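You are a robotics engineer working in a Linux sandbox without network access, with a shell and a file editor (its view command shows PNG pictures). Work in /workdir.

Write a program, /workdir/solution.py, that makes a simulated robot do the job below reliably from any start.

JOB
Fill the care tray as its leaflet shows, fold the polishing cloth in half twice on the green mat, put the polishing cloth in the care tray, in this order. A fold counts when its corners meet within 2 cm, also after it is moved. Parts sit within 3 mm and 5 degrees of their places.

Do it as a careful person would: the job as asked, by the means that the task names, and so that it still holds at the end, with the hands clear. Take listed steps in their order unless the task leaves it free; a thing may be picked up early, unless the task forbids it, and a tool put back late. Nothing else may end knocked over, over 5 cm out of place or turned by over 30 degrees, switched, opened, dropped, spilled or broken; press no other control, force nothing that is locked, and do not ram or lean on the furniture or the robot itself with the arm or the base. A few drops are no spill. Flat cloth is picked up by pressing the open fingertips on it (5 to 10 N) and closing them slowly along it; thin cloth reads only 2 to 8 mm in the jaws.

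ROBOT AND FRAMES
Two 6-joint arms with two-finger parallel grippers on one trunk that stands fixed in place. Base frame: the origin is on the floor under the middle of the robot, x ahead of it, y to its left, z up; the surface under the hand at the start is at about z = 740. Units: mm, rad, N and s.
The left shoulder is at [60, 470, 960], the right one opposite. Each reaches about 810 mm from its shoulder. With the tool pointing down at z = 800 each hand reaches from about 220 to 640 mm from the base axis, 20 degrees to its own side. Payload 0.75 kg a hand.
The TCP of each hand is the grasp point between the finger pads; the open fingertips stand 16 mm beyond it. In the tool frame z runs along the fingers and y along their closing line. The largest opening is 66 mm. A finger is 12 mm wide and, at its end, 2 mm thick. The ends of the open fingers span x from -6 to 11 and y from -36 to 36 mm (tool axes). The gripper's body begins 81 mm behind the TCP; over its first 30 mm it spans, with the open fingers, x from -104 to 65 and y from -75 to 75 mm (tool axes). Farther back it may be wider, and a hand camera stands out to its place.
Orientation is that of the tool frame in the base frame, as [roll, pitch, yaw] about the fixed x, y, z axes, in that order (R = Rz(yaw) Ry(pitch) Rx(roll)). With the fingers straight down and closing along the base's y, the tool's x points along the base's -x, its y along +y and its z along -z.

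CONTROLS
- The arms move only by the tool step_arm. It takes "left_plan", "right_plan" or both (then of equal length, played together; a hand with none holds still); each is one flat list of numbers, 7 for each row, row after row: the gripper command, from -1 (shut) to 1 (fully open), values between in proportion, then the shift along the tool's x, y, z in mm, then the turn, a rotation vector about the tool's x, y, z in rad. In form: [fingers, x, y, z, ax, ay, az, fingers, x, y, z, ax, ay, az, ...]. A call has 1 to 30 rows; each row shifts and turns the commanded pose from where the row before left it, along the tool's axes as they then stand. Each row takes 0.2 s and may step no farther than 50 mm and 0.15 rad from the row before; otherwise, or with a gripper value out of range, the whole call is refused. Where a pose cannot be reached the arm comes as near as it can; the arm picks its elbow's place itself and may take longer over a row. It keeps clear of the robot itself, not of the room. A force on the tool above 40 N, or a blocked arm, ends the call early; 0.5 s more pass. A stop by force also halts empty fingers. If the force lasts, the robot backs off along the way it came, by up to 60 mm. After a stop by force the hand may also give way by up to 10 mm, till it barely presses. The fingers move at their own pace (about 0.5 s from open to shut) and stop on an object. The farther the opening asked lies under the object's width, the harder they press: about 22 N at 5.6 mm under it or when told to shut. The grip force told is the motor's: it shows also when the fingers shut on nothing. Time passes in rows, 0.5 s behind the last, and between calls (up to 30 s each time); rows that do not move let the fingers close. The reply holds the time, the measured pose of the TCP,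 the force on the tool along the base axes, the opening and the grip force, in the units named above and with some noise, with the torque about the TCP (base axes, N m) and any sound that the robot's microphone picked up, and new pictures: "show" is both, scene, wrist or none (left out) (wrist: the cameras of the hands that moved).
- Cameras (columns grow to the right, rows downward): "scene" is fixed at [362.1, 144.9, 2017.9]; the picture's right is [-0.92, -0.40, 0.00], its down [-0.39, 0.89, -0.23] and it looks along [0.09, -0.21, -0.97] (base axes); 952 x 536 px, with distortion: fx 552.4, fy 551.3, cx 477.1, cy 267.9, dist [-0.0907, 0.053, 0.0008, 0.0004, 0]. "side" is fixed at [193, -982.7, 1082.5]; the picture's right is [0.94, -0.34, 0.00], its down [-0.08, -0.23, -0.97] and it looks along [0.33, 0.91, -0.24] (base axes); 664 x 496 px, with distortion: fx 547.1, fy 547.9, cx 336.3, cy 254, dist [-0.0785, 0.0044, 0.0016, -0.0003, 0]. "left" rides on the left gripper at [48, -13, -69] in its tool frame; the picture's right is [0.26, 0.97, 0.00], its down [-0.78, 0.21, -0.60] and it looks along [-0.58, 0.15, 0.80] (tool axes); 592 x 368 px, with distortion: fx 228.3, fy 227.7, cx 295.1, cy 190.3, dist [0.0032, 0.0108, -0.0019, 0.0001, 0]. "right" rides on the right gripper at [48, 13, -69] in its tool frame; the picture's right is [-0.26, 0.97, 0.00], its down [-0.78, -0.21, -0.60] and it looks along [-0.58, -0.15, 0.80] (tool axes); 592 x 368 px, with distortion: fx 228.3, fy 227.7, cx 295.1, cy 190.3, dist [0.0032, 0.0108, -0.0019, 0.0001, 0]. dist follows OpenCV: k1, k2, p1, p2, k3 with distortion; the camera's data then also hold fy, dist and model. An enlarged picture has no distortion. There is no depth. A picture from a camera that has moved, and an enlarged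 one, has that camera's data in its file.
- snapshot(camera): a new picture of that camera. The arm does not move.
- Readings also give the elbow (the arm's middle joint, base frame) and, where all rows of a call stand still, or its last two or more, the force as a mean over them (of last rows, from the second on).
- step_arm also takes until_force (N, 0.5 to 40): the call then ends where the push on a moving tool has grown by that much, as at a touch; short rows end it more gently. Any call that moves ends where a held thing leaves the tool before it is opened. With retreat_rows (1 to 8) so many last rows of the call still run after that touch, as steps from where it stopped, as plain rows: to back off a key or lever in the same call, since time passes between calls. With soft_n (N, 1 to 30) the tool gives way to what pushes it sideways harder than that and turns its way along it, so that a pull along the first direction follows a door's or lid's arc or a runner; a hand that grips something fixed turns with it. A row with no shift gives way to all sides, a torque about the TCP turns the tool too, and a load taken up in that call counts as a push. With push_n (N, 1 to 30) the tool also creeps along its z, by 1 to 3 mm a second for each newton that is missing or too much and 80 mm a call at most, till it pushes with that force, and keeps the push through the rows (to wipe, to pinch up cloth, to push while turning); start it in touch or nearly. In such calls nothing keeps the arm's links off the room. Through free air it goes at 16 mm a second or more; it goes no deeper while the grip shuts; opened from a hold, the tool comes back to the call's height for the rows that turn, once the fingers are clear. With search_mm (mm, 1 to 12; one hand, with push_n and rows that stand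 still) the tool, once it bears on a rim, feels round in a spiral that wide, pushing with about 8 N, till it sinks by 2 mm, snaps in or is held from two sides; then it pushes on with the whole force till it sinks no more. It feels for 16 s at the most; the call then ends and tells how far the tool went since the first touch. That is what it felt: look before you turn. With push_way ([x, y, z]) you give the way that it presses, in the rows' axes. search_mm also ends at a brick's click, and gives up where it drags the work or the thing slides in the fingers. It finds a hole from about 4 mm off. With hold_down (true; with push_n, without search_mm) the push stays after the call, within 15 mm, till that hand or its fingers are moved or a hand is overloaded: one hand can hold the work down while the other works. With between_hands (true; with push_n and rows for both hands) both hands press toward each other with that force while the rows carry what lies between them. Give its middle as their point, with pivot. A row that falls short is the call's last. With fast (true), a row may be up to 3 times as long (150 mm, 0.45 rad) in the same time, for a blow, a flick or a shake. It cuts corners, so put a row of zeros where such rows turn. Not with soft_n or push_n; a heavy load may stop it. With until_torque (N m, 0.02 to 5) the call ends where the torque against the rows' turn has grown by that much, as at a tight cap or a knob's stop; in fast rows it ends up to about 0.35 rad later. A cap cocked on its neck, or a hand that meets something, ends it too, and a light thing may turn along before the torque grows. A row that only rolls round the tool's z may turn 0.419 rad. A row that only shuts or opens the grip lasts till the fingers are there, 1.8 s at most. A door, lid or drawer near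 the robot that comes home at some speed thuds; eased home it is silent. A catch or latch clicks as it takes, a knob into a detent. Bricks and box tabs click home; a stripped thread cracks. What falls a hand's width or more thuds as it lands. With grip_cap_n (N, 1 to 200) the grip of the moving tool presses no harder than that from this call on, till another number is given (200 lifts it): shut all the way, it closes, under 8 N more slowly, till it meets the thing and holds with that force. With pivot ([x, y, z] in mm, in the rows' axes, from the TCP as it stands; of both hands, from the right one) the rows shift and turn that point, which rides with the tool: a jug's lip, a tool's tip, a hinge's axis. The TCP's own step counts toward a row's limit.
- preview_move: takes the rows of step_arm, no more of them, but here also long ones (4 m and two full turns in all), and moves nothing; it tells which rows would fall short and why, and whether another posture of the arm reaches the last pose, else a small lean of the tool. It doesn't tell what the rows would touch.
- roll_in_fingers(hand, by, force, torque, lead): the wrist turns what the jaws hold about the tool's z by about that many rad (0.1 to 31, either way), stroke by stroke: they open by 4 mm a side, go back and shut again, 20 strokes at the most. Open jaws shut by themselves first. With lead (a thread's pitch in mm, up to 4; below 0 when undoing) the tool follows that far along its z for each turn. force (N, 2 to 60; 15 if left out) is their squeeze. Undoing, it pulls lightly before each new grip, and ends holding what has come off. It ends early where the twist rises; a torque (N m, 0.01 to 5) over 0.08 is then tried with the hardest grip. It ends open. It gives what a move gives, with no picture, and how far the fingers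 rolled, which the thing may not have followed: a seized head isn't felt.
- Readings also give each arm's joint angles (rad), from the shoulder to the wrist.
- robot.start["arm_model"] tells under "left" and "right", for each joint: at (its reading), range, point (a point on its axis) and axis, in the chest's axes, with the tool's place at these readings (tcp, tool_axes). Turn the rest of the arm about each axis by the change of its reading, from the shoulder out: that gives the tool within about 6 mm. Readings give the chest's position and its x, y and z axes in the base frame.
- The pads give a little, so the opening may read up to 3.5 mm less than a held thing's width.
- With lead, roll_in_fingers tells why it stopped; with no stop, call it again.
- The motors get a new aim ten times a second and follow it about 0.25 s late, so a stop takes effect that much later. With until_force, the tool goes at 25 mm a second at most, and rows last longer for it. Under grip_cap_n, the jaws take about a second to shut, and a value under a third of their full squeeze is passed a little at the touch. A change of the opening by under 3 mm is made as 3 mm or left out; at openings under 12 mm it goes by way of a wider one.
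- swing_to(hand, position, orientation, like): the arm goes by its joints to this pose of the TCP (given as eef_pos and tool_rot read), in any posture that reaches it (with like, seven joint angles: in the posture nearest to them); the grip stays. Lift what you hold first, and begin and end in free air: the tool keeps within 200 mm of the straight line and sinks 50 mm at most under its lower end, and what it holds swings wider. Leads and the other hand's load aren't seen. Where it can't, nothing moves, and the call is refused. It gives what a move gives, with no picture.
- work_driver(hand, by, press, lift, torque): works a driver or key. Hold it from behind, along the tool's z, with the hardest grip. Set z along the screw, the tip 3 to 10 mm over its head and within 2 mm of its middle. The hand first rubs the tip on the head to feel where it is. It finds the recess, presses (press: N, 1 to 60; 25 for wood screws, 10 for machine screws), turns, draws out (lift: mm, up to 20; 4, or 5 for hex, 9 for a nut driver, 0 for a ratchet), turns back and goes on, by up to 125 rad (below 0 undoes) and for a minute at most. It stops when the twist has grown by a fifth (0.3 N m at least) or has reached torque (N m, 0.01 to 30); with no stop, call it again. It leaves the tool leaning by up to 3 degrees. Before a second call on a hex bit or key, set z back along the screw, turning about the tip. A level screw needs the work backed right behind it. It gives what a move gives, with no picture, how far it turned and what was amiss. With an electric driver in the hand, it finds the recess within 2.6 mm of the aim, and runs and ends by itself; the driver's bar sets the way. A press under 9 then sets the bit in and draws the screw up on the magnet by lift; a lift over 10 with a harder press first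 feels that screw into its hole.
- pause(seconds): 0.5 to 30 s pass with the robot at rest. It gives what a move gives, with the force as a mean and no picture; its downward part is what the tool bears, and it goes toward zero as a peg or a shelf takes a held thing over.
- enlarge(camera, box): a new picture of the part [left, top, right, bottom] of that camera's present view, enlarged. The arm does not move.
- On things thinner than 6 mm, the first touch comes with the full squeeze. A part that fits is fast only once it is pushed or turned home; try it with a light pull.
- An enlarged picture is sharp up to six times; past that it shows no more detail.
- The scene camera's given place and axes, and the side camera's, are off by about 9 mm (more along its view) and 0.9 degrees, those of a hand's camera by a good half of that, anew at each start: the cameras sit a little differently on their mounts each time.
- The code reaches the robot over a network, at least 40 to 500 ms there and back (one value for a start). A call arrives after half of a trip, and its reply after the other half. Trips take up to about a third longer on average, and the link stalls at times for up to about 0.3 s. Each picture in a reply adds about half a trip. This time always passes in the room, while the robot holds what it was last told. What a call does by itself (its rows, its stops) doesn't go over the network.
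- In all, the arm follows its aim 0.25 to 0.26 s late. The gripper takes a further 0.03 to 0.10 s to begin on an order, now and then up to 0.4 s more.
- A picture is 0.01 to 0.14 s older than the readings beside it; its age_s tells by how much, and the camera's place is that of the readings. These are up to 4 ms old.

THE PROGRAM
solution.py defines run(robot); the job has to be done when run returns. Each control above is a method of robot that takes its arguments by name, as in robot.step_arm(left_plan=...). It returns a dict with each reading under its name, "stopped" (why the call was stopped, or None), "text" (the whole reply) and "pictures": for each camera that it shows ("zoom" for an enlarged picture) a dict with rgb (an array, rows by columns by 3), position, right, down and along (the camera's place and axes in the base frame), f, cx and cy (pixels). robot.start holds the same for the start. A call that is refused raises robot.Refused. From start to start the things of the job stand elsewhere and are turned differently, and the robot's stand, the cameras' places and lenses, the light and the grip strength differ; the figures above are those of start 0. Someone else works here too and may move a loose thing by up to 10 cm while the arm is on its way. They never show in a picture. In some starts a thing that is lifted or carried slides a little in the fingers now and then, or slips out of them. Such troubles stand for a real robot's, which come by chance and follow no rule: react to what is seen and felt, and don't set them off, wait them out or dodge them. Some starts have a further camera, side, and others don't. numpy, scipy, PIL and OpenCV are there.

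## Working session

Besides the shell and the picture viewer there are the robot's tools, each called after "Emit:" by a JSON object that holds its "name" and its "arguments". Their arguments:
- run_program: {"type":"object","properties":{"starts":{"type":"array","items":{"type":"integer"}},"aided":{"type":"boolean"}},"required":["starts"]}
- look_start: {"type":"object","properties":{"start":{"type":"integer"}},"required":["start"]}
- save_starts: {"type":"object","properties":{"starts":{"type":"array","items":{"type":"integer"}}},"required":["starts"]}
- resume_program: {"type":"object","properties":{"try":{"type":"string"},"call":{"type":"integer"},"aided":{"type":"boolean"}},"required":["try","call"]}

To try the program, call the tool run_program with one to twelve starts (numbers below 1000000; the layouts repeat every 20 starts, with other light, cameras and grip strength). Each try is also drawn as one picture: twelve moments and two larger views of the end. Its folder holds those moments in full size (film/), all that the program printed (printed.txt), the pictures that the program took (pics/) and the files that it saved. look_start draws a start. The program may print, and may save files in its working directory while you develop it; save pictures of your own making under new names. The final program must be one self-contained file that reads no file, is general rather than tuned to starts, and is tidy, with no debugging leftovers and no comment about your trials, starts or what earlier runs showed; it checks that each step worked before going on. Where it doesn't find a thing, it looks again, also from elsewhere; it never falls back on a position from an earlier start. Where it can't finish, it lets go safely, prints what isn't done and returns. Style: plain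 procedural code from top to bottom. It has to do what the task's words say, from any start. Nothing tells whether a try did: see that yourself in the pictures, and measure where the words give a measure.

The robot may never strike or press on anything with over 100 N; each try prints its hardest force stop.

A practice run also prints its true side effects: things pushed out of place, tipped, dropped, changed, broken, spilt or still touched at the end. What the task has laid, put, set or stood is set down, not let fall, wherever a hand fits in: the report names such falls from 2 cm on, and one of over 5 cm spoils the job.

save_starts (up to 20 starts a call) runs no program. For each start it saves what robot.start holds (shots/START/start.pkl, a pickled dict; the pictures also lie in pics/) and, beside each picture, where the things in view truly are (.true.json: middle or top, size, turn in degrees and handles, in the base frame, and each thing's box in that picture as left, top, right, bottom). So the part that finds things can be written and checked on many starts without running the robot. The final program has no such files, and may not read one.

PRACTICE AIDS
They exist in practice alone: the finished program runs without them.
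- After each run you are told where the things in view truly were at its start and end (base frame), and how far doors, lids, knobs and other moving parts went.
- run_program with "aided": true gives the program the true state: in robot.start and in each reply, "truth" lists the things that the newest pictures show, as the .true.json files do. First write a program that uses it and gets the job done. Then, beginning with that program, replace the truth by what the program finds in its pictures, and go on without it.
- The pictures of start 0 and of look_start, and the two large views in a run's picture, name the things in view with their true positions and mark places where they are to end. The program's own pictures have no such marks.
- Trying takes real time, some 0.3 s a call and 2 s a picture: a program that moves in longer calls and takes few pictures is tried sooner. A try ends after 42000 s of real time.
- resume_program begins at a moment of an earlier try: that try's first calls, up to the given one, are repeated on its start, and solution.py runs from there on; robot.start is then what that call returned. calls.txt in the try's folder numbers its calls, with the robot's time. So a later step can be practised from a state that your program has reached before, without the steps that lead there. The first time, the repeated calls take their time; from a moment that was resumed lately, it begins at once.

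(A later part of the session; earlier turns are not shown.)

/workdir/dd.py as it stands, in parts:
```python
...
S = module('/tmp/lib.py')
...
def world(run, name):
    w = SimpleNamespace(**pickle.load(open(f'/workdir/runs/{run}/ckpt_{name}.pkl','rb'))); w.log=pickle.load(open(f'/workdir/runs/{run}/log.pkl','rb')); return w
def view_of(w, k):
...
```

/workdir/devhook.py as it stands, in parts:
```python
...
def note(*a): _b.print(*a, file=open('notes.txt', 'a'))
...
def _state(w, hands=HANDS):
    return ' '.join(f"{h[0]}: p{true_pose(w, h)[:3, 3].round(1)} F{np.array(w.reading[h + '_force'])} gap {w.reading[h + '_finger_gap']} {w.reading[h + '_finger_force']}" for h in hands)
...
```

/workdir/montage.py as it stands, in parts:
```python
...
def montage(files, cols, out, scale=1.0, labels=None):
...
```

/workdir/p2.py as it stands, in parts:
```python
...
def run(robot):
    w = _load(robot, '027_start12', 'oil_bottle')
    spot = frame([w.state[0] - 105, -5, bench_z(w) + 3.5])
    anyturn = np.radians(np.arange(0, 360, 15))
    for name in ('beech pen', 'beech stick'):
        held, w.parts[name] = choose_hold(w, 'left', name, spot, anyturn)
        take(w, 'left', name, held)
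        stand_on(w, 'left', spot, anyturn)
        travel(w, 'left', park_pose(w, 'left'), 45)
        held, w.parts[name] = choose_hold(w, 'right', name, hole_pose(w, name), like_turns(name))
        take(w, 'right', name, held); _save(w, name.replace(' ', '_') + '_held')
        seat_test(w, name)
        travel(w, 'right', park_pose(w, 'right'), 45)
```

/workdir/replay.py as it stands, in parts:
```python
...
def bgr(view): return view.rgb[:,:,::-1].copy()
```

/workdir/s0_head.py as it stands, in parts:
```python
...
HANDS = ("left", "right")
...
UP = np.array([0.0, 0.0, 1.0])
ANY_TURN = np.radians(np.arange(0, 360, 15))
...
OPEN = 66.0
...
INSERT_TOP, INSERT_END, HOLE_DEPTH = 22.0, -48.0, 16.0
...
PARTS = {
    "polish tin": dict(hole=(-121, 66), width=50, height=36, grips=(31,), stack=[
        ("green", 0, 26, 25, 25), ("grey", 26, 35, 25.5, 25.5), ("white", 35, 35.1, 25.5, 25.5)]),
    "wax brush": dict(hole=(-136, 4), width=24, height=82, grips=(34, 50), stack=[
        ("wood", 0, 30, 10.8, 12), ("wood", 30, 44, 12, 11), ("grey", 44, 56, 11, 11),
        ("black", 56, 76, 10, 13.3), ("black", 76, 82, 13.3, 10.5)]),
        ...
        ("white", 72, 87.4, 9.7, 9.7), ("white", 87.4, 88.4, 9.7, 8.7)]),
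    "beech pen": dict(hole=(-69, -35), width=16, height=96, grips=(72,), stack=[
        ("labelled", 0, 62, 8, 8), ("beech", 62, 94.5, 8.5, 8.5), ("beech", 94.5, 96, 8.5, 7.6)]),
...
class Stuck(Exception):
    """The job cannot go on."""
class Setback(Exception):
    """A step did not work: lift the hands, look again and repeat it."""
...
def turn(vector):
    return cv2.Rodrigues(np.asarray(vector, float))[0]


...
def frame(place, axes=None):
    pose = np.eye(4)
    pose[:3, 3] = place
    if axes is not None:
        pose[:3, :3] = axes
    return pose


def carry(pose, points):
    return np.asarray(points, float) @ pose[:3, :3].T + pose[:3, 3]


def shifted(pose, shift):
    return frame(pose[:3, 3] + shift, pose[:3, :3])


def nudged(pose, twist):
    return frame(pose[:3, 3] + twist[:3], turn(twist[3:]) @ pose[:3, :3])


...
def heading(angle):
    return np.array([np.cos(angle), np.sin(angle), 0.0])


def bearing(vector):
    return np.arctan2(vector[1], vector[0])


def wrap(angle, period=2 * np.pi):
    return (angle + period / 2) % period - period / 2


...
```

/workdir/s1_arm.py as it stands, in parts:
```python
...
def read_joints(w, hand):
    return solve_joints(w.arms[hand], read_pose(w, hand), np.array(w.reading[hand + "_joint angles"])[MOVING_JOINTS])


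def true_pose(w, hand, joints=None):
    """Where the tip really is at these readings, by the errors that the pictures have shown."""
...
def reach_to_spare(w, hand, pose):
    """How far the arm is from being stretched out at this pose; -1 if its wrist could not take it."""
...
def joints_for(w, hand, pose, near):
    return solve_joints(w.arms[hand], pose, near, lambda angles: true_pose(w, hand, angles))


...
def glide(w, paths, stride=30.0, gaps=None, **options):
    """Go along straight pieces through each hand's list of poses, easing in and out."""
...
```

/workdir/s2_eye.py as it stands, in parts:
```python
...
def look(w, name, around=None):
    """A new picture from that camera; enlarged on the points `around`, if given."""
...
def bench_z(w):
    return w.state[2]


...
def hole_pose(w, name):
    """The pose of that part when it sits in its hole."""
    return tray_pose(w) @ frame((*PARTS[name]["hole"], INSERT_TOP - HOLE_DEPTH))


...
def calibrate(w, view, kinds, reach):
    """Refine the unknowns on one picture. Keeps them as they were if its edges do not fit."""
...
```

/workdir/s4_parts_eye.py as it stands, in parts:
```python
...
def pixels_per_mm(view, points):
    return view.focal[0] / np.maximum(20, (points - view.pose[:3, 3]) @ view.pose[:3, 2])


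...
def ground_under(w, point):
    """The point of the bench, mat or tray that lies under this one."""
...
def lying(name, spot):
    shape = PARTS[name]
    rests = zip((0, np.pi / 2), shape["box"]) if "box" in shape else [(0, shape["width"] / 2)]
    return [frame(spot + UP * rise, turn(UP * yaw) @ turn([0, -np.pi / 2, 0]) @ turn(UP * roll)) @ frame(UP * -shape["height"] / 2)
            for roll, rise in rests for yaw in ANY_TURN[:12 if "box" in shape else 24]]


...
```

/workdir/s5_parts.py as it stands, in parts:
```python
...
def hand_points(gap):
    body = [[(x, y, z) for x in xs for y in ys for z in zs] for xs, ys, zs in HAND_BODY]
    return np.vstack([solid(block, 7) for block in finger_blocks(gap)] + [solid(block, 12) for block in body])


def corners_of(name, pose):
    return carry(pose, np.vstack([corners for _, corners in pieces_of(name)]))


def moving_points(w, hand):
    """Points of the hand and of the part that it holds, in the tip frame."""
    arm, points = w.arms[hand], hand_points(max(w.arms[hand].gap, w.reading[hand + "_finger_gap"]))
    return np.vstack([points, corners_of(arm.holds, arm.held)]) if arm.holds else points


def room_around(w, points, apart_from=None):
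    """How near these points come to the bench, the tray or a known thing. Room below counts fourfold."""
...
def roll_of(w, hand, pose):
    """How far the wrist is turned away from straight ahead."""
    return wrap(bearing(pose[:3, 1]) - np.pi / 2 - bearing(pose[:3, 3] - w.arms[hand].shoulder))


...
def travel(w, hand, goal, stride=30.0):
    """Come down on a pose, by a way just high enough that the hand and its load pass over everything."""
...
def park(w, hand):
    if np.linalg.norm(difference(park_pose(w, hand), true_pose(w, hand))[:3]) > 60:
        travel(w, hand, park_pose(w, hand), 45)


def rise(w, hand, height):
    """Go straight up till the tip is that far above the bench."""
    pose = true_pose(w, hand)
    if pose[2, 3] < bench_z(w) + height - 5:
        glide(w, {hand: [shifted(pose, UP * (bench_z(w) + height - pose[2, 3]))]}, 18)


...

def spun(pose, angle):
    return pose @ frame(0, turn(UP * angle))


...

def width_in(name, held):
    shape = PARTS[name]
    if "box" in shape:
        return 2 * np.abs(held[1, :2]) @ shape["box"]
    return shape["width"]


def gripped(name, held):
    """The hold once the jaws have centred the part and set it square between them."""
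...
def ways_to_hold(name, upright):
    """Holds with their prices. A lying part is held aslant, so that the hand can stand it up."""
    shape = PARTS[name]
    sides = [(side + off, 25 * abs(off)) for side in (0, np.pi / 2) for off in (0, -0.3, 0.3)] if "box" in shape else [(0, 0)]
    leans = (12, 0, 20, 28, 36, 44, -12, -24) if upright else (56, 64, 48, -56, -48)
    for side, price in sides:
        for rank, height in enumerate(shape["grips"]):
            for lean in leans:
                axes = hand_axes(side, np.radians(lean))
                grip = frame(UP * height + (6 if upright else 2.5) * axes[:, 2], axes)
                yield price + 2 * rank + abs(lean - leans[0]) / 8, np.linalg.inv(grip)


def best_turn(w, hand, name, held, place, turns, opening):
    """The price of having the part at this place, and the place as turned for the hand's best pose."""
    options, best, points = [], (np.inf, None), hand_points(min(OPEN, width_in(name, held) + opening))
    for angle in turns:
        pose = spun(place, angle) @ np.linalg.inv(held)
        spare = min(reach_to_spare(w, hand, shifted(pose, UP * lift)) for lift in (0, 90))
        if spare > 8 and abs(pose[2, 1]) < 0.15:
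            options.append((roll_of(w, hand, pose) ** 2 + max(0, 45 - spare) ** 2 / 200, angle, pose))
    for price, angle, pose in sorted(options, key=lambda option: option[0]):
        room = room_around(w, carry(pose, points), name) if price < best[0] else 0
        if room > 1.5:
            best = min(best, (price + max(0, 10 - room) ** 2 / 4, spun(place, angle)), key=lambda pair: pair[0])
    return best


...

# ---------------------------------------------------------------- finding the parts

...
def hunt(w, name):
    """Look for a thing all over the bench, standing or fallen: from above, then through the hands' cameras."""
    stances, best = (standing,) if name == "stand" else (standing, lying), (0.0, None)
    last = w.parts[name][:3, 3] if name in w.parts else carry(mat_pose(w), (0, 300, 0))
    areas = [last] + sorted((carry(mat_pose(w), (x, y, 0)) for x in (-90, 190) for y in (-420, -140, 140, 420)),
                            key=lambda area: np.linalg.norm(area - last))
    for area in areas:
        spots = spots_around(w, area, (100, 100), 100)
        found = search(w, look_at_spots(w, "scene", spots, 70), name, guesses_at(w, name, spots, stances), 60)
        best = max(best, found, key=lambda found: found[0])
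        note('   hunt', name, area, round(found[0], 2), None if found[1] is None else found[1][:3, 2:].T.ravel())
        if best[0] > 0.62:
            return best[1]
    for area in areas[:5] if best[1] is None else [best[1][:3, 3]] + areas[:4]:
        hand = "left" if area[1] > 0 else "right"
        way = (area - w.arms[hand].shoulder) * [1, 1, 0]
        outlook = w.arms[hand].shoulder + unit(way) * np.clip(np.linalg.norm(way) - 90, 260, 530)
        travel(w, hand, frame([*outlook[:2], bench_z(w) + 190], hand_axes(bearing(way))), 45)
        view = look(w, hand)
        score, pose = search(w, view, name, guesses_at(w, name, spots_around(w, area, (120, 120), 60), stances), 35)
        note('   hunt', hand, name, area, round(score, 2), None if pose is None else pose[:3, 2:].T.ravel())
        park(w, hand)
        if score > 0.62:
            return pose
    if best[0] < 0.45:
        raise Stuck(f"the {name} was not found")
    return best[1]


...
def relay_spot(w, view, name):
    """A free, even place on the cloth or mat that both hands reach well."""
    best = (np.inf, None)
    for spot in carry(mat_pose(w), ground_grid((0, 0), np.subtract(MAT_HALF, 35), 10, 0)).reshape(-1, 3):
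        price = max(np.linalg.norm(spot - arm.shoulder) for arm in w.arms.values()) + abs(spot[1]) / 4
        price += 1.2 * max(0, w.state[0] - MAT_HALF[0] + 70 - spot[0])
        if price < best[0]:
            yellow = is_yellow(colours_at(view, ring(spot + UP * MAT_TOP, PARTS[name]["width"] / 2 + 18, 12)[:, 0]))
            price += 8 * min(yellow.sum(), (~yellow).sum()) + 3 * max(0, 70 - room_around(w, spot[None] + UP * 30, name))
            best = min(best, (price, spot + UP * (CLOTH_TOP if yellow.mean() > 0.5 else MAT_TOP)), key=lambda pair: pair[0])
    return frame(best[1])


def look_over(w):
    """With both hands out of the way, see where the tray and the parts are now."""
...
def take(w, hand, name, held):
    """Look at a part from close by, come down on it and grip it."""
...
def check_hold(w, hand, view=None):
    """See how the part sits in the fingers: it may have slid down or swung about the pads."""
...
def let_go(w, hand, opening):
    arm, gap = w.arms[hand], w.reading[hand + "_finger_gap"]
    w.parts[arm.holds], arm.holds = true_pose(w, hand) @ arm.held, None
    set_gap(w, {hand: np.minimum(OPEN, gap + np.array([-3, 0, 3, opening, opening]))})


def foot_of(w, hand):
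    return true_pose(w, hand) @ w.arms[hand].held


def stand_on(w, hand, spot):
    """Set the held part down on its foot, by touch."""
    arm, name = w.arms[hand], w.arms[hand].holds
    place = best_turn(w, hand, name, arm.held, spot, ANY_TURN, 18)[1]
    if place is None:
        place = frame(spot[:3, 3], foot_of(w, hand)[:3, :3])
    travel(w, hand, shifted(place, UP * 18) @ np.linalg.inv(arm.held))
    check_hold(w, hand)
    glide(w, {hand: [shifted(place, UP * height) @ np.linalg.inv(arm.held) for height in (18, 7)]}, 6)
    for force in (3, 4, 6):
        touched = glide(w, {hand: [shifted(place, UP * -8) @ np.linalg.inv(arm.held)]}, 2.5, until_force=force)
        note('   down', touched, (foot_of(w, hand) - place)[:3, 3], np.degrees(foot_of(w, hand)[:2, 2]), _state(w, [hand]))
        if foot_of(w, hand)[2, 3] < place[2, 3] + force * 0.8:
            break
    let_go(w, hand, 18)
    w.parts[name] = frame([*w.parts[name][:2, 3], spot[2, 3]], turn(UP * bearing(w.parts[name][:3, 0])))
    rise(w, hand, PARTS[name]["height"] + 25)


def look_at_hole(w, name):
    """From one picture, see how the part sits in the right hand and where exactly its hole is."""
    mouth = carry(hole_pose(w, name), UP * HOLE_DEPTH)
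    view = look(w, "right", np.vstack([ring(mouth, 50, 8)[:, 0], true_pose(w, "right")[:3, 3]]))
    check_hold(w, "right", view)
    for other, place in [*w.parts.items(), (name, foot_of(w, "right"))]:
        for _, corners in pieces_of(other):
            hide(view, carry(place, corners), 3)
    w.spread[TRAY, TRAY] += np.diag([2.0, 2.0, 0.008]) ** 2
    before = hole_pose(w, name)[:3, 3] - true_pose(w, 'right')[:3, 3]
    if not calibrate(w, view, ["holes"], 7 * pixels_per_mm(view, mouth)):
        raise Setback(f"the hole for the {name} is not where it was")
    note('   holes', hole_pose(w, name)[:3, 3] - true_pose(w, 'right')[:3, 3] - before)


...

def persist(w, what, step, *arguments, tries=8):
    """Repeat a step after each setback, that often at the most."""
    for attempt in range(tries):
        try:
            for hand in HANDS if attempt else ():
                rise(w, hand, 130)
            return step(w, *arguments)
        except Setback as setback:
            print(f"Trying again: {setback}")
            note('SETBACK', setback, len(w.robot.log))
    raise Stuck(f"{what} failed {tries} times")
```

Emit:
{"name": "run_program", "arguments": {"starts": [7,8,13,21,23,25]}}

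```text
start 7: the program ran to its end; ended at 550 s after 249 calls; force stops 0; side effects: none; picture: runs/031_start7/film.png
truly, at the start (base frame, mm): polish tin middle [297.0, 352.0, 758.0], turned -122.0 degrees; oil bottle middle [494.0, 353.0, 784.0], turned -66.0 degrees; wax brush middle [673.0, 273.0, 781.0], turned -173.0 degrees; beech touch up pen middle [450.0, 270.0, 792.0], turned -90.0 degrees; white touch up pen middle [450.0, 350.0, 792.0], turned -90.0 degrees; beech filler stick middle [375.0, 408.0, 770.0], turned 78.0 degrees; white filler stick middle [295.0, 229.0, 770.0], turned 102.0 degrees; polishing cloth middle [425.0, 51.0, 744.0], its own corners [[266.0, 169.0, 743.0], [299.0, -106.0, 743.0], [582.0, -58.0, 743.0], [553.0, 196.0, 743.0]], 94% lying open; green mat top [420.0, 35.0, 742.0], turned -90.0 degrees; care tray top [476.0, -270.0, 744.0], turned -90.0 degrees; care tray middle [420.0, -270.0, 755.0], turned -90.0 degrees
truly, at the end (base frame, mm): polish tin middle [297.0, -205.0, 764.0], turned 163.0 degrees; oil bottle middle [346.0, -251.0, 790.0], turned -151.0 degrees; wax brush middle [282.0, -266.0, 787.0], turned 88.0 degrees; beech touch up pen middle [350.0, -305.0, 794.0], turned -140.0 degrees; white touch up pen middle [350.0, -351.0, 794.0], turned -158.0 degrees; beech filler stick middle [296.0, -307.0, 776.0], turned 91.0 degrees; white filler stick middle [296.0, -351.0, 776.0], turned 88.0 degrees; polishing cloth middle [425.0, 51.0, 744.0], its own corners [[266.0, 169.0, 743.0], [299.0, -106.0, 743.0], [582.0, -58.0, 743.0], [553.0, 196.0, 743.0]], 94% lying open; green mat top [420.0, 35.0, 742.0], turned -90.0 degrees; care tray top [476.0, -270.0, 744.0], turned -90.0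 degrees; riser side middle [315.0, -580.0, 780.0], turned 90.0 degrees; riser divider middle [385.0, -580.0, 780.0], turned 90.0 degrees; riser side middle [455.0, -580.0, 780.0], turned 90.0 degrees; small drawer box middle [520.0, 630.0, 762.0], turned -90.0 degrees; care tray middle [420.0, -270.0, 755.0], turned -90.0 degrees; riser back middle [615.0, -660.0, 780.0], turned -90.0 degrees
cpu 21.2

start 8: the program ran to its end; ended at 329 s after 160 calls; force stops 0; side effects: none; picture: runs/031_start8/film.png
truly, at the start (base frame, mm): polish tin middle [384.0, 371.0, 758.0], turned 94.0 degrees; oil bottle middle [541.0, 319.0, 784.0], turned -16.0 degrees; wax brush middle [461.0, 475.0, 781.0], turned 172.0 degrees; beech touch up pen middle [500.0, 320.0, 792.0], turned -90.0 degrees; white touch up pen middle [500.0, 400.0, 792.0], turned -90.0 degrees; beech filler stick middle [667.0, 292.0, 770.0], turned 77.0 degrees; white filler stick middle [645.0, 460.0, 770.0], turned -85.0 degrees; polishing cloth middle [481.0, 89.0, 744.0], its own corners [[327.0, 214.0, 743.0], [349.0, -63.0, 743.0], [634.0, -27.0, 743.0], [615.0, 228.0, 743.0]], 94% lying open; green mat top [470.0, 85.0, 742.0], turned -90.0 degrees; care tray top [526.0, -220.0, 744.0], turned -90.0 degrees; care tray middle [470.0, -220.0, 755.0], turned -90.0 degrees
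truly, at the end (base frame, mm): polish tin middle [347.0, -154.0, 764.0], turned 39.0 degrees; oil bottle middle [395.0, -199.0, 790.0], turned -93.0 degrees; wax brush middle [332.0, -217.0, 787.0], turned 66.0 degrees; beech touch up pen middle [423.0, 7.0, 751.0], turned -86.0 degrees; white touch up pen middle [500.0, 400.0, 792.0], turned -90.0 degrees; beech filler stick middle [667.0, 292.0, 770.0], turned 77.0 degrees; white filler stick middle [645.0, 460.0, 770.0], turned -85.0 degrees; polishing cloth middle [481.0, 89.0, 744.0], its own corners [[327.0, 214.0, 743.0], [349.0, -63.0, 743.0], [634.0, -27.0, 743.0], [615.0, 228.0, 743.0]], 94% lying open; green mat top [470.0, 85.0, 742.0], turned -90.0 degrees; care tray top [526.0, -220.0, 744.0], turned -90.0 degrees; riser side middle [365.0, -530.0, 780.0], turned 90.0 degrees; riser divider middle [435.0, -530.0, 780.0], turned 90.0 degrees; riser side middle [505.0, -530.0, 780.0], turned 90.0 degrees; small drawer box middle [570.0, 680.0, 762.0], turned -90.0 degrees
Trying again: the beech pen is not where it was
Traceback (most recent call last):
  File "solution.py", line 1424, in run
    try: _run(lg)
         ~~~~^^^^
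  File "solution.py", line 1395, in run
    persist(w, name, bring_to_tray, name)
    ~~~~~~~^^^^^^^^^^^^^^^^^^^^^^^^^^^^^^
  File "solution.py", line 1382, in persist
    return step(w, *arguments)
  File "solution.py", line 1360, in bring_to_tray
    raise Stuck(f"the {name} is out of reach")
<run_path>.Stuck: the beech pen is out of reach
cpu 15.6

start 13: the program ran to its end; ended at 622 s after 272 calls; force stops 0; side effects: ck stick beech is still touched; picture: runs/031_start13/film.png
truly, at the start (base frame, mm): polish tin middle [644.0, 268.0, 758.0], turned -165.0 degrees; oil bottle middle [691.0, 182.0, 784.0], turned -3.0 degrees; wax brush middle [467.0, 283.0, 781.0], turned -112.0 degrees; beech touch up pen middle [550.0, 220.0, 792.0], turned -90.0 degrees; white touch up pen middle [550.0, 300.0, 792.0], turned -90.0 degrees; beech filler stick middle [400.0, 352.0, 770.0], turned -49.0 degrees; white filler stick middle [613.0, 350.0, 770.0], turned -53.0 degrees; polishing cloth middle [528.0, -30.0, 744.0], its own corners [[375.0, 96.0, 743.0], [394.0, -181.0, 743.0], [679.0, -148.0, 743.0], [664.0, 108.0, 743.0]], 94% lying open; green mat top [520.0, -15.0, 742.0], turned -90.0 degrees; care tray top [576.0, -320.0, 744.0], turned -90.0 degrees; care tray middle [520.0, -320.0, 755.0], turned -90.0 degrees
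truly, at the end (base frame, mm): polish tin middle [399.0, -254.0, 764.0], turned -147.0 degrees; oil bottle middle [446.0, -301.0, 790.0], turned -53.0 degrees; wax brush middle [382.0, -316.0, 787.0], turned -164.0 degrees; beech touch up pen middle [449.0, -355.0, 794.0], turned -132.0 degrees; white touch up pen middle [450.0, -400.0, 794.0], turned -129.0 degrees; beech filler stick middle [396.0, -350.0, 816.0], turned -90.0 degrees; white filler stick middle [613.0, 350.0, 770.0], turned -53.0 degrees; polishing cloth middle [528.0, -30.0, 744.0], its own corners [[376.0, 97.0, 743.0], [394.0, -181.0, 743.0], [679.0, -148.0, 743.0], [664.0, 108.0, 743.0]], 94% lying open; green mat top [520.0, -15.0, 742.0], turned -90.0 degrees; care tray top [576.0, -320.0, 744.0], turned -90.0 degrees; care tray middle [520.0, -320.0, 755.0], turned -90.0 degrees; riser side middle [415.0, -630.0, 780.0], turned 90.0 degrees; riser divider middle [485.0, -630.0, 780.0], turned 90.0 degrees; riser side middle [555.0, -630.0, 780.0], turned 90.0 degrees; small drawer box middle [620.0, 580.0, 762.0], turned -90.0 degrees
Trying again: the hole for the beech stick is not where it was
Trying again: the hole for the beech stick is not where it was
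Trying again: the hole for the beech stick is not where it was
Trying again: the hole for the beech stick is not where it was
Trying again: the hole for the beech stick is not where it was
Trying again: the hole for the beech stick is not where it was
Trying again: the hole for the beech stick is not where it was
Trying again: the hole for the beech stick is not where it was
Traceback (most recent call last):
  File "solution.py", line 1424, in run
    try: _run(lg)
         ~~~~^^^^
  File "solution.py", line 1395, in run
    persist(w, name, bring_to_tray, name)
    ~~~~~~~^^^^^^^^^^^^^^^^^^^^^^^^^^^^^^
  File "solution.py", line 1386, in persist
    raise Stuck(f"{what} failed {tries} times")
<run_path>.Stuck: beech stick failed 8 times
cpu 23.4

start 21: the program ran to its end; ended at 517 s after 277 calls; force stops 0; side effects: none; picture: runs/031_start21/film.png
truly, at the start (base frame, mm): polish tin middle [390.0, 226.0, 758.0], turned -56.0 degrees; oil bottle middle [627.0, 172.0, 784.0], turned 140.0 degrees; wax brush middle [643.0, 236.0, 781.0], turned -105.0 degrees; beech touch up pen middle [500.0, 170.0, 792.0], turned -90.0 degrees; white touch up pen middle [500.0, 250.0, 792.0], turned -90.0 degrees; beech filler stick middle [301.0, 187.0, 770.0], turned 121.0 degrees; white filler stick middle [412.0, 150.0, 770.0], turned -106.0 degrees; polishing cloth middle [482.0, -29.0, 744.0], its own corners [[330.0, 98.0, 743.0], [348.0, -179.0, 743.0], [633.0, -147.0, 743.0], [618.0, 108.0, 743.0]], 94% lying open; green mat top [470.0, -65.0, 742.0], turned -90.0 degrees; care tray top [526.0, -370.0, 744.0], turned -90.0 degrees; care tray middle [470.0, -370.0, 755.0], turned -90.0 degrees; small drawer box middle [570.0, 530.0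, 762.0], turned -90.0 degrees
truly, at the end (base frame, mm): polish tin middle [347.0, -305.0, 764.0], turned -90.0 degrees; oil bottle middle [395.0, -350.0, 790.0], turned 54.0 degrees; wax brush middle [331.0, -365.0, 787.0], turned 147.0 degrees; beech touch up pen middle [399.0, -406.0, 794.0], turned -172.0 degrees; white touch up pen middle [399.0, -451.0, 794.0], turned -146.0 degrees; beech filler stick middle [344.0, -406.0, 776.0], turned 90.0 degrees; white filler stick middle [345.0, -450.0, 776.0], turned -90.0 degrees; polishing cloth middle [482.0, -29.0, 744.0], its own corners [[330.0, 99.0, 743.0], [348.0, -179.0, 743.0], [633.0, -147.0, 743.0], [618.0, 108.0, 743.0]], 94% lying open; green mat top [470.0, -65.0, 742.0], turned -90.0 degrees; care tray top [525.0, -370.0, 744.0], turned -90.0 degrees; riser side middle [365.0, -680.0, 780.0], turned 90.0 degrees; riser divider middle [435.0, -680.0, 780.0], turned 90.0 degrees; riser side middle [505.0, -680.0, 780.0], turned 90.0 degrees; care tray middle [469.0, -370.0, 755.0], turned -90.0 degrees; small drawer box middle [570.0, 530.0, 762.0], turned -90.0 degrees
cpu 22.2

start 23: the program ran to its end; ended at 597 s after 281 calls; force stops 0; side effects: none; picture: runs/031_start23/film.png
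truly, at the start (base frame, mm): polish tin middle [368.0, 330.0, 758.0], turned -145.0 degrees; oil bottle middle [591.0, 291.0, 784.0], turned 178.0 degrees; wax brush middle [396.0, 414.0, 781.0], turned 82.0 degrees; beech touch up pen middle [500.0, 270.0, 792.0], turned -90.0 degrees; white touch up pen middle [500.0, 350.0, 792.0], turned -90.0 degrees; beech filler stick middle [426.0, 256.0, 770.0], turned -60.0 degrees; white filler stick middle [314.0, 255.0, 770.0], turned 44.0 degrees; polishing cloth middle [479.0, 44.0, 744.0], its own corners [[339.0, 185.0, 743.0], [331.0, -93.0, 743.0], [618.0, -88.0, 743.0], [627.0, 168.0, 743.0]], 94% lying open; green mat top [470.0, 35.0, 742.0], turned -90.0 degrees; care tray top [526.0, -270.0, 744.0], turned -90.0 degrees; care tray middle [470.0, -270.0, 755.0], turned -90.0 degrees
truly, at the end (base frame, mm): polish tin middle [346.0, -204.0, 764.0], turned 166.0 degrees; oil bottle middle [395.0, -250.0, 790.0], turned 115.0 degrees; wax brush middle [331.0, -264.0, 787.0], turned -3.0 degrees; beech touch up pen middle [398.0, -306.0, 794.0], turned -149.0 degrees; white touch up pen middle [398.0, -351.0, 794.0], turned -146.0 degrees; beech filler stick middle [344.0, -306.0, 776.0], turned -89.0 degrees; white filler stick middle [344.0, -350.0, 776.0], turned 88.0 degrees; polishing cloth middle [479.0, 44.0, 744.0], its own corners [[339.0, 185.0, 743.0], [332.0, -93.0, 743.0], [618.0, -88.0, 743.0], [627.0, 168.0, 743.0]], 94% lying open; green mat top [470.0, 35.0, 742.0], turned -90.0 degrees; care tray top [525.0, -271.0, 744.0], turned -90.0 degrees; riser side middle [365.0, -580.0, 780.0], turned 90.0 degrees; riser divider middle [435.0, -580.0, 780.0], turned 90.0 degrees; riser side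 middle [505.0, -580.0, 780.0], turned 90.0 degrees; small drawer box middle [570.0, 630.0, 762.0], turned -90.0 degrees; care tray middle [469.0, -271.0, 755.0], turned -90.0 degrees
cpu 22.0

start 25: the program ran to its end; ended at 472 s after 248 calls; force stops 0; side effects: none; picture: runs/031_start25/film.png
truly, at the start (base frame, mm): polish tin middle [612.0, 318.0, 758.0], turned -7.0 degrees; oil bottle middle [294.0, 393.0, 784.0], turned -30.0 degrees; wax brush middle [376.0, 254.0, 781.0], turned -67.0 degrees; beech touch up pen middle [450.0, 220.0, 792.0], turned -90.0 degrees; white touch up pen middle [450.0, 300.0, 792.0], turned -90.0 degrees; beech filler stick middle [528.0, 281.0, 770.0], turned -44.0 degrees; white filler stick middle [427.0, 367.0, 770.0], turned -178.0 degrees; polishing cloth middle [425.0, -5.0, 744.0], its own corners [[283.0, 133.0, 743.0], [280.0, -144.0, 743.0], [566.0, -134.0, 743.0], [571.0, 121.0, 743.0]], 93% lying open; green mat top [420.0, -15.0, 742.0], turned -90.0 degrees; care tray top [476.0, -320.0, 744.0], turned -90.0 degrees; care tray middle [420.0, -320.0, 755.0], turned -90.0 degrees
truly, at the end (base frame, mm): polish tin middle [297.0, -256.0, 764.0], turned -63.0 degrees; oil bottle middle [345.0, -300.0, 790.0], turned -137.0 degrees; wax brush middle [281.0, -317.0, 787.0], turned -164.0 degrees; beech touch up pen middle [349.0, -355.0, 794.0], turned -166.0 degrees; white touch up pen middle [349.0, -401.0, 794.0], turned -131.0 degrees; beech filler stick middle [295.0, -358.0, 776.0], turned -90.0 degrees; white filler stick middle [294.0, -401.0, 776.0], turned 90.0 degrees; polishing cloth middle [425.0, -5.0, 744.0], its own corners [[283.0, 133.0, 743.0],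 [280.0, -144.0, 743.0], [566.0, -134.0, 743.0], [571.0, 121.0, 743.0]], 93% lying open; green mat top [420.0, -15.0, 742.0], turned -90.0 degrees; care tray top [475.0, -320.0, 744.0], turned -90.0 degrees; riser side middle [315.0, -630.0, 780.0], turned 90.0 degrees; riser divider middle [385.0, -630.0, 780.0], turned 90.0 degrees; riser side middle [455.0, -630.0, 780.0], turned 90.0 degrees; small drawer box middle [520.0, 580.0, 762.0], turned -90.0 degrees; care tray middle [419.0, -321.0, 755.0], turned -90.0 degrees; riser back middle [615.0, -710.0, 780.0], turned -90.0 degrees
cpu 21.5
```

```bash
cd /workdir; for d in runs/031*; do echo $d; grep -E "SETBACK|!!|hunt" $d/notes.txt | cut -c1-150;  grep -E "went|more" $d/notes.txt | sed -E 's/\] \[.*//; s/ +/ /g' | tr '\n' ';'; echo; done
```

```text
runs/031_start13
SETBACK the hole for the beech stick is not where it was 224
SETBACK the hole for the beech stick is not where it was 231
SETBACK the hole for the beech stick is not where it was 238
SETBACK the hole for the beech stick is not where it was 245
SETBACK the hole for the beech stick is not where it was 252
SETBACK the hole for the beech stick is not where it was 259
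SETBACK the hole for the beech stick is not where it was 266
SETBACK the hole for the beech stick is not where it was 273
 went [ 0.96 0.63 -0.83; went [-1.01 -0.03 -0.03; went [-0.85 -0.26 -1.8 ; went [-0.1 1.4 0.41; went [ 0.75 -0.06 -0.74; went [-0.77 -0.47 15.73;
runs/031_start21
 went [-0.45 -0.03 -1.66; went [ 0.17 0.72 -2.02; went [ 0.63 0.14 -1.18; went [-1.41 0.73 14.18; went [ 0.4 0.98 -1.85; went [-0.36 0.29 11.39; more [-0.68 0.87 11.39; went [ 0.94 -0. 11.33; more [ 1.98 0.37 11.34; went [-1.02 0.37 11.87; more [ 0.47 0.86 11.57; went [-1.09 -0.95 12.28; went [ 0.35 0.8 -2.03; went [-0.8 0.68 -0.33; went [ 0.53 1.31 -2.3 ;
runs/031_start23
 went [ 0.28 -0.13 -0.77; went [ 0.72 0.56 -0.82; went [ 0.38 0.45 -1.98; went [ 1.41 0.01 -0.31; went [ 1.63 -0.17 -0.06; went [-1.83 -1.27 16.68; went [ 2. 1.25 16.21; went [-0.32 -0. 0.09; went [-1.33 -1.18 15.79; went [ 0.72 0.25 15.92; went [-1.06 -0.85 14.46; went [ 0.98 1.62 15.93; went [-0.52 0.01 11.94; more [ 0.38 0.8 -1.05;
runs/031_start25
 went [-0.58 -0.38 -0.74; went [-1.2 -0.73 -1.54; went [ 0.1 0.67 -1.51; went [ 0.33 0.92 -0.54; went [-0.32 0.34 -0.75; went [-0.79 0.5 -1.22; went [ 0.38 0.31 -0.22;
runs/031_start7
 went [ 0.28 -0.15 -2.85; went [ 1.07 1.1 -1.56; went [-0.29 -0.02 -2.27; went [ 1.68 1.54 -1.55; went [ 0.73 -0.13 -0.74; went [-1.3 0.64 9.89; more [ 0.62 1.65 -1.15; went [ 0.42 0.32 -1.23;
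runs/031_start8
SETBACK the beech pen is not where it was 155
   hunt beech pen [371.84   6.58 743.45] 0.77 [  1.     0.07   0.   379.14   5.99 751.44]
 went [-0.47 0.48 -0.65; went [ 0.01 -0.74 -1.17; went [-0.06 0.72 -3.72;
```

```bash
cd /workdir && tail -12 runs/031_start8/notes.txt | grep -v seen | cut -c1-150; grep -B8 -A3 -m1 "beech pen right" runs/031_start8/notes.txt | grep -v seen| cut -c1-150; echo; grep -A22 "beech stick right" runs/031_start13/notes.txt | grep -v seen | cut -c1-150 | head -16; echo;  grep -A30 "white pen right" runs/031_start21/notes.txt | grep -vE "seen|shut" | cut -c1-110 | head -22; python3 - <<'E'
from dd import *
ims=[]
for run,ck,rng in (('031_start8','oil_bottle',range(138,156)),('031_start13','white_pen',range(216,232))):
    w=world(run,ck)
    for k in rng:
        x=w.log[k]
        if x[0]=='enlarge' and x[1]['camera']!='scene':
            im=bgr(view_of(w,k)); im=cv2.resize(im,(444,276),interpolation=cv2.INTER_AREA); cv2.putText(im,str(k),(5,270),0,.6,(0,255,0),2); ims.append(im)
montage(ims,3,'v/a.png')
E
```

```text
   miss [-0.15 -1.56  0.7 ]
   shut l: p[500.8 322.6 813.1] F[-0.1  0.3  5.2] gap 15.8 28.8
   hold [-3.34  1.6   2.1 ] tilt [-1.47 -2.69  0.31] 0.85
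   down True [-2.61  4.09  1.76] [ 0.46 -0.43] l: p[372.9   5.4 811.7] F[-2.3  2.2  0. ] gap 15.8 28.2
beech pen right moved [13.68  1.54  0.16] 0.1 lean 12.0 yaw 60.0 spare 76 room 79.8
SETBACK the beech pen is not where it was 155
   tray [-0.06 -0.01  0.01]
   hunt beech pen [371.84   6.58 743.45] 0.77 [  1.     0.07   0.   379.14   5.99 751.44]
beech pen left moved [-1.81  3.14  1.04] 0.86 lean 12.0 yaw -12.0 spare 178 room 27.7
   miss [-0.15 -1.56  0.7 ]
   shut l: p[500.8 322.6 813.1] F[-0.1  0.3  5.2] gap 15.8 28.8
   hold [-3.34  1.6   2.1 ] tilt [-1.47 -2.69  0.31] 0.85
   down True [-2.61  4.09  1.76] [ 0.46 -0.43] l: p[372.9   5.4 811.7] F[-2.3  2.2  0. ] gap 15.8 28.2
beech pen right moved [13.68  1.54  0.16] 0.1 lean 12.0 yaw 60.0 spare 76 room 79.8
SETBACK the beech pen is not where it was 155
   tray [-0.06 -0.01  0.01]

beech stick right moved [-3.49  2.91 -1.42] 0.91 lean 28.0 yaw -242.0 spare 45 room 105.8
   miss [0.45 2.04 2.14]
   shut r: p[421.1   1.6 774.6] F[-1.5 -1.2  0. ] gap 15.0 32.7
   hold [ 0.96  0.25 -0.6 ] tilt [ 0.21  1.32 -0.11] 1.0
   holes [-2.05  0.97 -0.04]
   went [-0.77 -0.47 15.73] [0.5, 0.6, -0.2]
   hold [ 1.29 -0.04 -0.16] tilt [-0.12  1.74  0.08] 0.83
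SETBACK the hole for the beech stick is not where it was 224
   tray [ 1.58 -0.76  0.14]
   hold [-1.08 -0.17  0.01] tilt [ 0.27 -1.38 -0.17] 0.88
SETBACK the hole for the beech stick is not where it was 231
   tray [ 0.1   0.08 -0.03]
   hold [-0.12  0.05 -0.29] tilt [ 0.09 -0.45 -0.05] 1.0
SETBACK the hole for the beech stick is not where it was 238
   tray [ 0.05  0.01 -0.02]
   hold [ 0.54 -0.09 -0.22] tilt [ 0.09  0.47 -0.04] 0.98

white pen right moved [1.26 3.83 0.3 ] 0.67 lean 12.0 yaw 60.0 spare 80 room 110.6
   miss [-0.45 -0.56 -0.73]
   hold [1.21 0.54 1.94] tilt [-0.87  0.32  0.18] 0.99
   holes [-1.29 -0.03  0.2 ]
   went [-0.36  0.29 11.39] [1.4, 0.4, 3.5]
   more [-0.68  0.87 11.39] [0.5, 1.4, 2.2]
   hold [ 2.26 -1.13 -1.09] tilt [ 1.    1.8  -0.24] 0.96
   holes [0.22 0.04 0.08]
   went [ 0.94 -0.   11.33] [0.9, 1.2, 2.2]
   more [ 1.98  0.37 11.34] [0.7, -0.7, 3.5]
   hold [ 0.73 -0.33 -0.78] tilt [ 0.27  0.59 -0.07] 0.97
   holes [ 0.03  0.13 -0.04]
   went [-1.02  0.37 11.87] [1.2, 1.0, 2.0]
   more [ 0.47  0.86 11.57] [0.2, 0.9, 2.0]
   hold [ 2.69  1.05 -1.46] tilt [-0.81  2.22  0.23] 0.96
   holes [-0.01 -0.29 -0.03]
   went [-1.09 -0.95 12.28] [1.3, 1.1, 2.5]
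   hold [ 1.97  0.02 -2.35] tilt [ 0.02  1.97 -0.02] 0.84
   holes [ 0.06  0.11 -0.07]
   went [ 0.35  0.8  -2.03] [1.3, 1.0, 3.7]
   hold [-2.64 -0.26  1.71] tilt [ 0.18 -2.7  -0.04] 0.75
checkpoint white_pen after call 219
```

View /workdir/v/a.png

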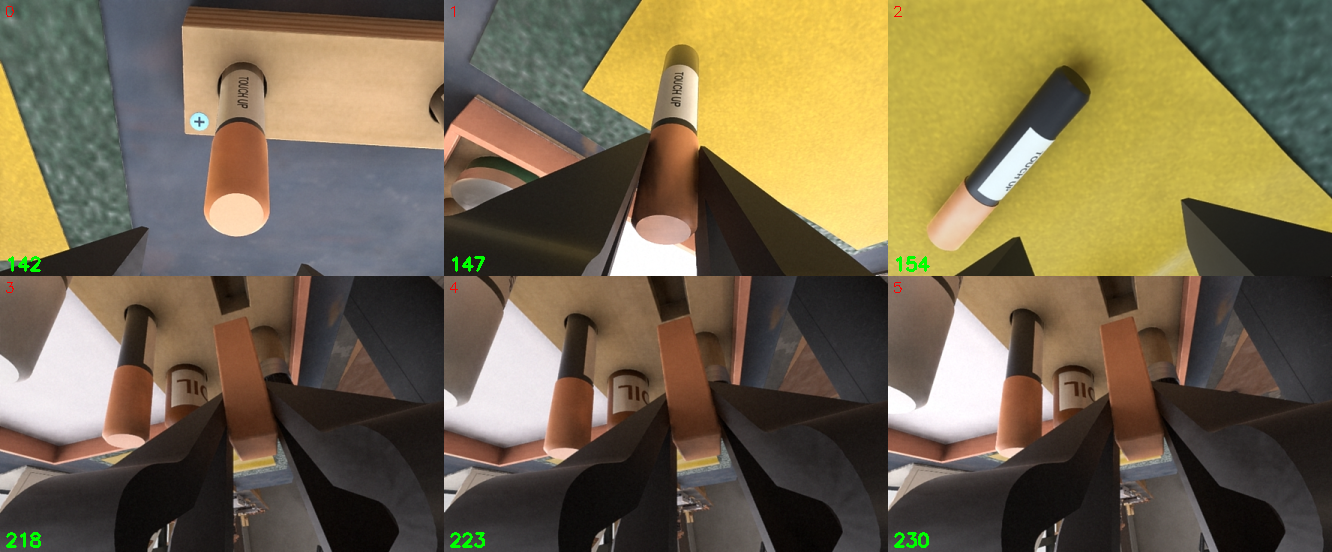

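```bash
cd /workdir && python3 - <<'E'
s=open('s0_head.py').read()
s=s.replace('height=96, grips=(72,)','height=96, grips=(48, 74)')
open('s0_head.py','w').write(s)
s=open('s4_parts_eye.py').read()
s=s.replace('for roll, rise in rests for yaw in ANY_TURN[:12 if "box" in shape else 24]]','for roll, rise in rests for yaw in ANY_TURN]')
open('s4_parts_eye.py','w').write(s)
s=open('s5_parts.py').read()
a=s.index('def spun'); b=s.index('def width_in')
s=s[:a]+'''def like_places(name, pose, price=0.0):
    """This pose with the part turned about its height in every way that leaves it as it was."""
    return [(price, pose @ frame(0, turn(UP * angle))) for angle in ANY_TURN[::12 if "box" in PARTS[name] else 1]]


def standing_places(name, spot):
    """Ways to stand a part on this spot. A stick is best turned so that it faces both arms."""
    return [(8 * ("box" in PARTS[name]) * abs(wrap(yaw - np.pi / 4, np.pi / 2)), frame(spot, turn(UP * yaw))) for yaw in ANY_TURN]


def lying_places(w, hand, name, spot):
    """Ways to lay a part on this spot with its top toward that arm, which can then stand it up."""
    toward = bearing(w.arms[hand].shoulder - spot)
    return [(4 * abs(wrap(bearing(pose[:3, 2]) - toward)), pose @ frame(0, turn(UP * roll)))
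            for pose in lying(name, spot) for roll in (0, np.pi) if abs(wrap(bearing(pose[:3, 2]) - toward)) < 0.7]


'''+s[b:]
s=s.replace("(56, 64, 48, -56, -48)","(56, 48, 64, 76, 90, 104, 120, 132, -48, -56, -70, -90, -110, -130)")
s=s.replace("price + 2 * rank + abs(lean - leans[0]) / 8","price + 2 * rank + abs(abs(lean) - leans[0]) / 8 + 2 * (lean < 0)")
a=s.index('def best_turn'); b=s.index('# ---------------------------------------------------------------- finding the parts')
s=s[:a]+'''def best_place(w, hand, name, held, places, opening):
    """Of these priced poses of a held part, the one that suits the hand best, and its whole price."""
    options, best, points = [], (np.inf, None), hand_points(min(OPEN, width_in(name, held) + opening))
    for price, place in places:
        pose = place @ np.linalg.inv(held)
        if abs(pose[2, 1]) < 0.15 and pose[2, 2] < -0.2:
            spare = min(reach_to_spare(w, hand, shifted(pose, UP * lift)) for lift in (0, 90))
            if spare > 8:
                options.append((price + roll_of(w, hand, pose) ** 2 + max(0, 45 - spare) ** 2 / 200, place, pose))
    for price, place, pose in sorted(options, key=lambda option: option[0]):
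        room = room_around(w, carry(pose, points), name) if price < best[0] else 0
        if room > 1.5:
            best = min(best, (price + max(0, 10 - room) ** 2 / 4, place), key=lambda pair: pair[0])
    return best


def choose_hold(w, hand, name, goals):
    """The price of bringing a part to one of these poses, the best hold, and the part's pose as turned for it."""
    best = (np.inf, None, None)
    for price, held in sorted(ways_to_hold(name, w.parts[name][2, 2] > 0.9), key=lambda way: way[0]):
        if price < best[0]:
            taking, place = best_place(w, hand, name, held, like_places(name, w.parts[name]), 16)
            if price + taking < best[0]:
                putting = best_place(w, hand, name, gripped(name, held), goals, 9)[0]
                best = min(best, (price + taking + putting, held, place), key=lambda plan: plan[0])
    return best


'''+s[b:]
s=s.replace("return frame(best[1])","return best[1]")
a=s.index('def stand_on'); b=s.index('def look_at_hole')
s=s[:a]+'''def set_down(w, hand, places):
    """Set the held part down in one of these poses, a little firmly, so that it is not let fall."""
    arm, name = w.arms[hand], w.arms[hand].holds
    place = best_place(w, hand, name, arm.held, places, 9)[1]
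    if place is None:
        place = foot_of(w, hand)
        place = shifted(place, places[0][1][:3, 3] - place[:3, 3] + UP * (place[2, 3] - corners_of(name, place)[:, 2].min()))

    def over(height):
        return shifted(place, UP * height) @ np.linalg.inv(arm.held)

    travel(w, hand, over(18))
    check_hold(w, hand)
    glide(w, {hand: [over(18), over(8)]}, 6)
    for depth in (2.5, 4, 6):
        touched = glide(w, {hand: [over(-depth)]}, 2.5, until_force=6)
        note('   down', touched, (foot_of(w, hand) - place)[:3, 3], np.degrees(np.cross(place[:3, 2], foot_of(w, hand)[:3, 2])), _state(w, [hand]))
        if foot_of(w, hand)[2, 3] < place[2, 3] + depth - 2:
            break
    let_go(w, hand, min(26, 9 + room_around(w, carry(true_pose(w, hand), moving_points(w, hand)))))
    w.parts[name] = shifted(place, (w.parts[name] - place)[:3, 3] * [1, 1, 0])
    rise(w, hand, PARTS[name]["height"] + 25)


'''+s[b:]
a=s.index('    if not calibrate(w, view, ["holes"]'); b=s.index('def persist')
s=s[:a]+'''    found = calibrate(w, view, ["holes"], 7 * pixels_per_mm(view, mouth))
    note('   holes', found, hole_pose(w, name)[:3, 3] - true_pose(w, 'right')[:3, 3] - before)
    return found


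def seat(w, name):
    """Put the part in the right hand into its hole. Returns whether it went in.

    The hand tilts a little on its way down, so that all joints keep running and none sticks."""
    hand, arm = "right", w.arms["right"]
    place = best_place(w, hand, name, arm.held, like_places(name, hole_pose(w, name)), 9)[1]
    if place is None:
        return False
    spin, errors, allowance = np.linalg.inv(hole_pose(w, name)) @ place, [], np.zeros(3)
    tilts = [0.003 * heading(bearing(place[:3, 3] - arm.shoulder) + angle) for angle in ANY_TURN[3::6]]

    def over(height, tilt=np.zeros(3)):
        twist = np.r_[allowance + UP * (HOLE_DEPTH + height), tilt * max(height, -5)]
        return nudged(hole_pose(w, name) @ spin, twist) @ np.linalg.inv(arm.held)

    def miss():
        return (foot_of(w, hand) - hole_pose(w, name))[:3, 3]

    for attempt in range(8):
        camera_side = over(0)[:3, 0]
        for height in (22, 45):
            travel(w, hand, shifted(over(height), -(22 + (33 + height) * camera_side[2]) * camera_side * [1, 1, 0]))
            if look_at_hole(w, name):
                break
        else:
            raise Setback(f"the hole for the {name} is not where it was")
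        joints = joints_for(w, hand, over(0), read_joints(w, hand))
        tilt = max(tilts, key=lambda tilt: np.abs(joints_for(w, hand, over(15, tilt), joints) - joints)[:5].min())
        glide(w, {hand: [over(max(30, height), tilt), over(12, tilt)]}, 8)
        glide(w, {hand: [over(level, tilt) for level in (0, -5, -HOLE_DEPTH - 4)]}, 3, until_force=3.5)
        note('   went', miss(), w.reading['right_force'])
        if 3 < miss()[2] < HOLE_DEPTH - 3 or miss()[2] > HOLE_DEPTH + 3:
            glide(w, {hand: [shifted(true_pose(w, hand), -UP * (miss()[2] + 4))]}, 3, until_force=5)
            note('   more', miss(), w.reading['right_force'])
        if miss()[2] < 4:
            check_hold(w, hand)
        if miss()[2] < 4:
            let_go(w, hand, 9)
            w.seated.append(name)
            rise(w, hand, PARTS[name]["height"] + 25)
            return True
        errors.append((miss() - allowance) * [1, 1, 0])
        allowance = 0.25 * attempt * heading(2.4 * attempt) - np.sum(errors, axis=0) / (len(errors) + 1.5)
        glide(w, {hand: [shifted(true_pose(w, hand), UP * (HOLE_DEPTH + 22 - miss()[2]))]}, 7)
    return False


def stand_for_right(w, name, spot):
    """Stand a part on the spot. A fallen one may first have to be laid there the other way round."""
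    for laying in (False, True):
        goals = {hand: lying_places(w, hand, name, spot) if laying else standing_places(name, spot) for hand in HANDS}
        plans = {hand: choose_hold(w, hand, name, goals[hand]) for hand in HANDS}
        hand = min(HANDS, key=lambda hand: plans[hand][0])
        if plans[hand][1] is not None:
            _, held, w.parts[name] = plans[hand]
            take(w, hand, name, held)
            set_down(w, hand, goals[hand])
            if laying:
                raise Setback(f"the {name} had to be turned round")
            return
    raise Stuck(f"the {name} is out of reach")


def bring_to_tray(w, name):
    """Take a part with the right hand and seat it. One out of its reach is first stood on the mat for it."""
    look_over(w)
    spot, goals = relay_spot(w, look(w, "scene"), name), like_places(name, hole_pose(w, name))
    if w.arms["left"].holds:
        set_down(w, "left", standing_places(name, spot))
    elif not w.arms["right"].holds and (w.parts[name][2, 2] < 0.9 or choose_hold(w, "right", name, goals)[0] > 5):
        stand_for_right(w, name, spot)
    park(w, "left")
    if not w.arms["right"].holds:
        _, held, place = choose_hold(w, "right", name, goals)
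        if held is None:
            raise Setback(f"the right hand has no hold on the {name}")
        w.parts[name] = place
        take(w, "right", name, held)
    if not seat(w, name):
        set_down(w, "right", standing_places(name, spot))
        raise Setback(f"the {name} did not go into its hole")


'''+s[b:]
open('s5_parts.py','w').write(s)
E
cat > d13.py <<'E'
from dd import *
import time
w=world('031_start8','oil_bottle'); w.reading=w.log[155-1][2] if 'left_eef_pos' in w.log[154][2] else w.log[153][2]
spot=np.array([375,0,S.bench_z(w)+3.6])
for name in ('beech pen','oil bottle','white stick','polish tin'):
  for at in ((380,0),(430,30),(420,230),(600,250),(380,-100)):
    out=''
    t=time.time()
    for yaw in range(0,24,2):
        keep=dict(w.parts); w.parts={k:v for k,v in w.parts.items() if k in w.seated and k!=name}
        w.parts[name]=S.lying(name,S.ground_under(w,at))[yaw]
        a=min(S.choose_hold(w,h,name,S.standing_places(name,spot))[0] for h in S.HANDS)
        b=min(S.choose_hold(w,h,name,S.lying_places(w,h,name,spot))[0] for h in S.HANDS) if a==np.inf else 0
        out+=f' {a:4.0f}' if a<np.inf else f' L{b:3.0f}'
        w.parts=keep
    print(name,at,out,round((time.time()-t)/12,1))
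E
python3 d13.py
```

```text
Traceback (most recent call last):
  File "/workdir/d13.py", line 11, in <module>
    w.parts[name]=S.lying(name,S.ground_under(w,at))[yaw]
                               ~~~~~~~~~~~~~~^^^^^^
  File "/tmp/lib.py", line 927, in ground_under
    on_mat, in_tray = (carry(np.linalg.inv(pose), point)[:2] for pose in (mat_pose(w), tray_pose(w)))
    ^^^^^^^^^^^^^^^
  File "/tmp/lib.py", line 927, in <genexpr>
    on_mat, in_tray = (carry(np.linalg.inv(pose), point)[:2] for pose in (mat_pose(w), tray_pose(w)))
                       ~~~~~^^^^^^^^^^^^^^^^^^^^^^^^^^^^
  File "/tmp/lib.py", line 98, in carry
    return np.asarray(points, float) @ pose[:3, :3].T + pose[:3, 3]
           ~~~~~~~~~~~~~~~~~~~~~~~~~~^~~~~~~~~~~~~~~~
ValueError: matmul: Input operand 1 has a mismatch in its core dimension 0, with gufunc signature (n?,k),(k,m?)->(n?,m?) (size 3 is different from 2)
```

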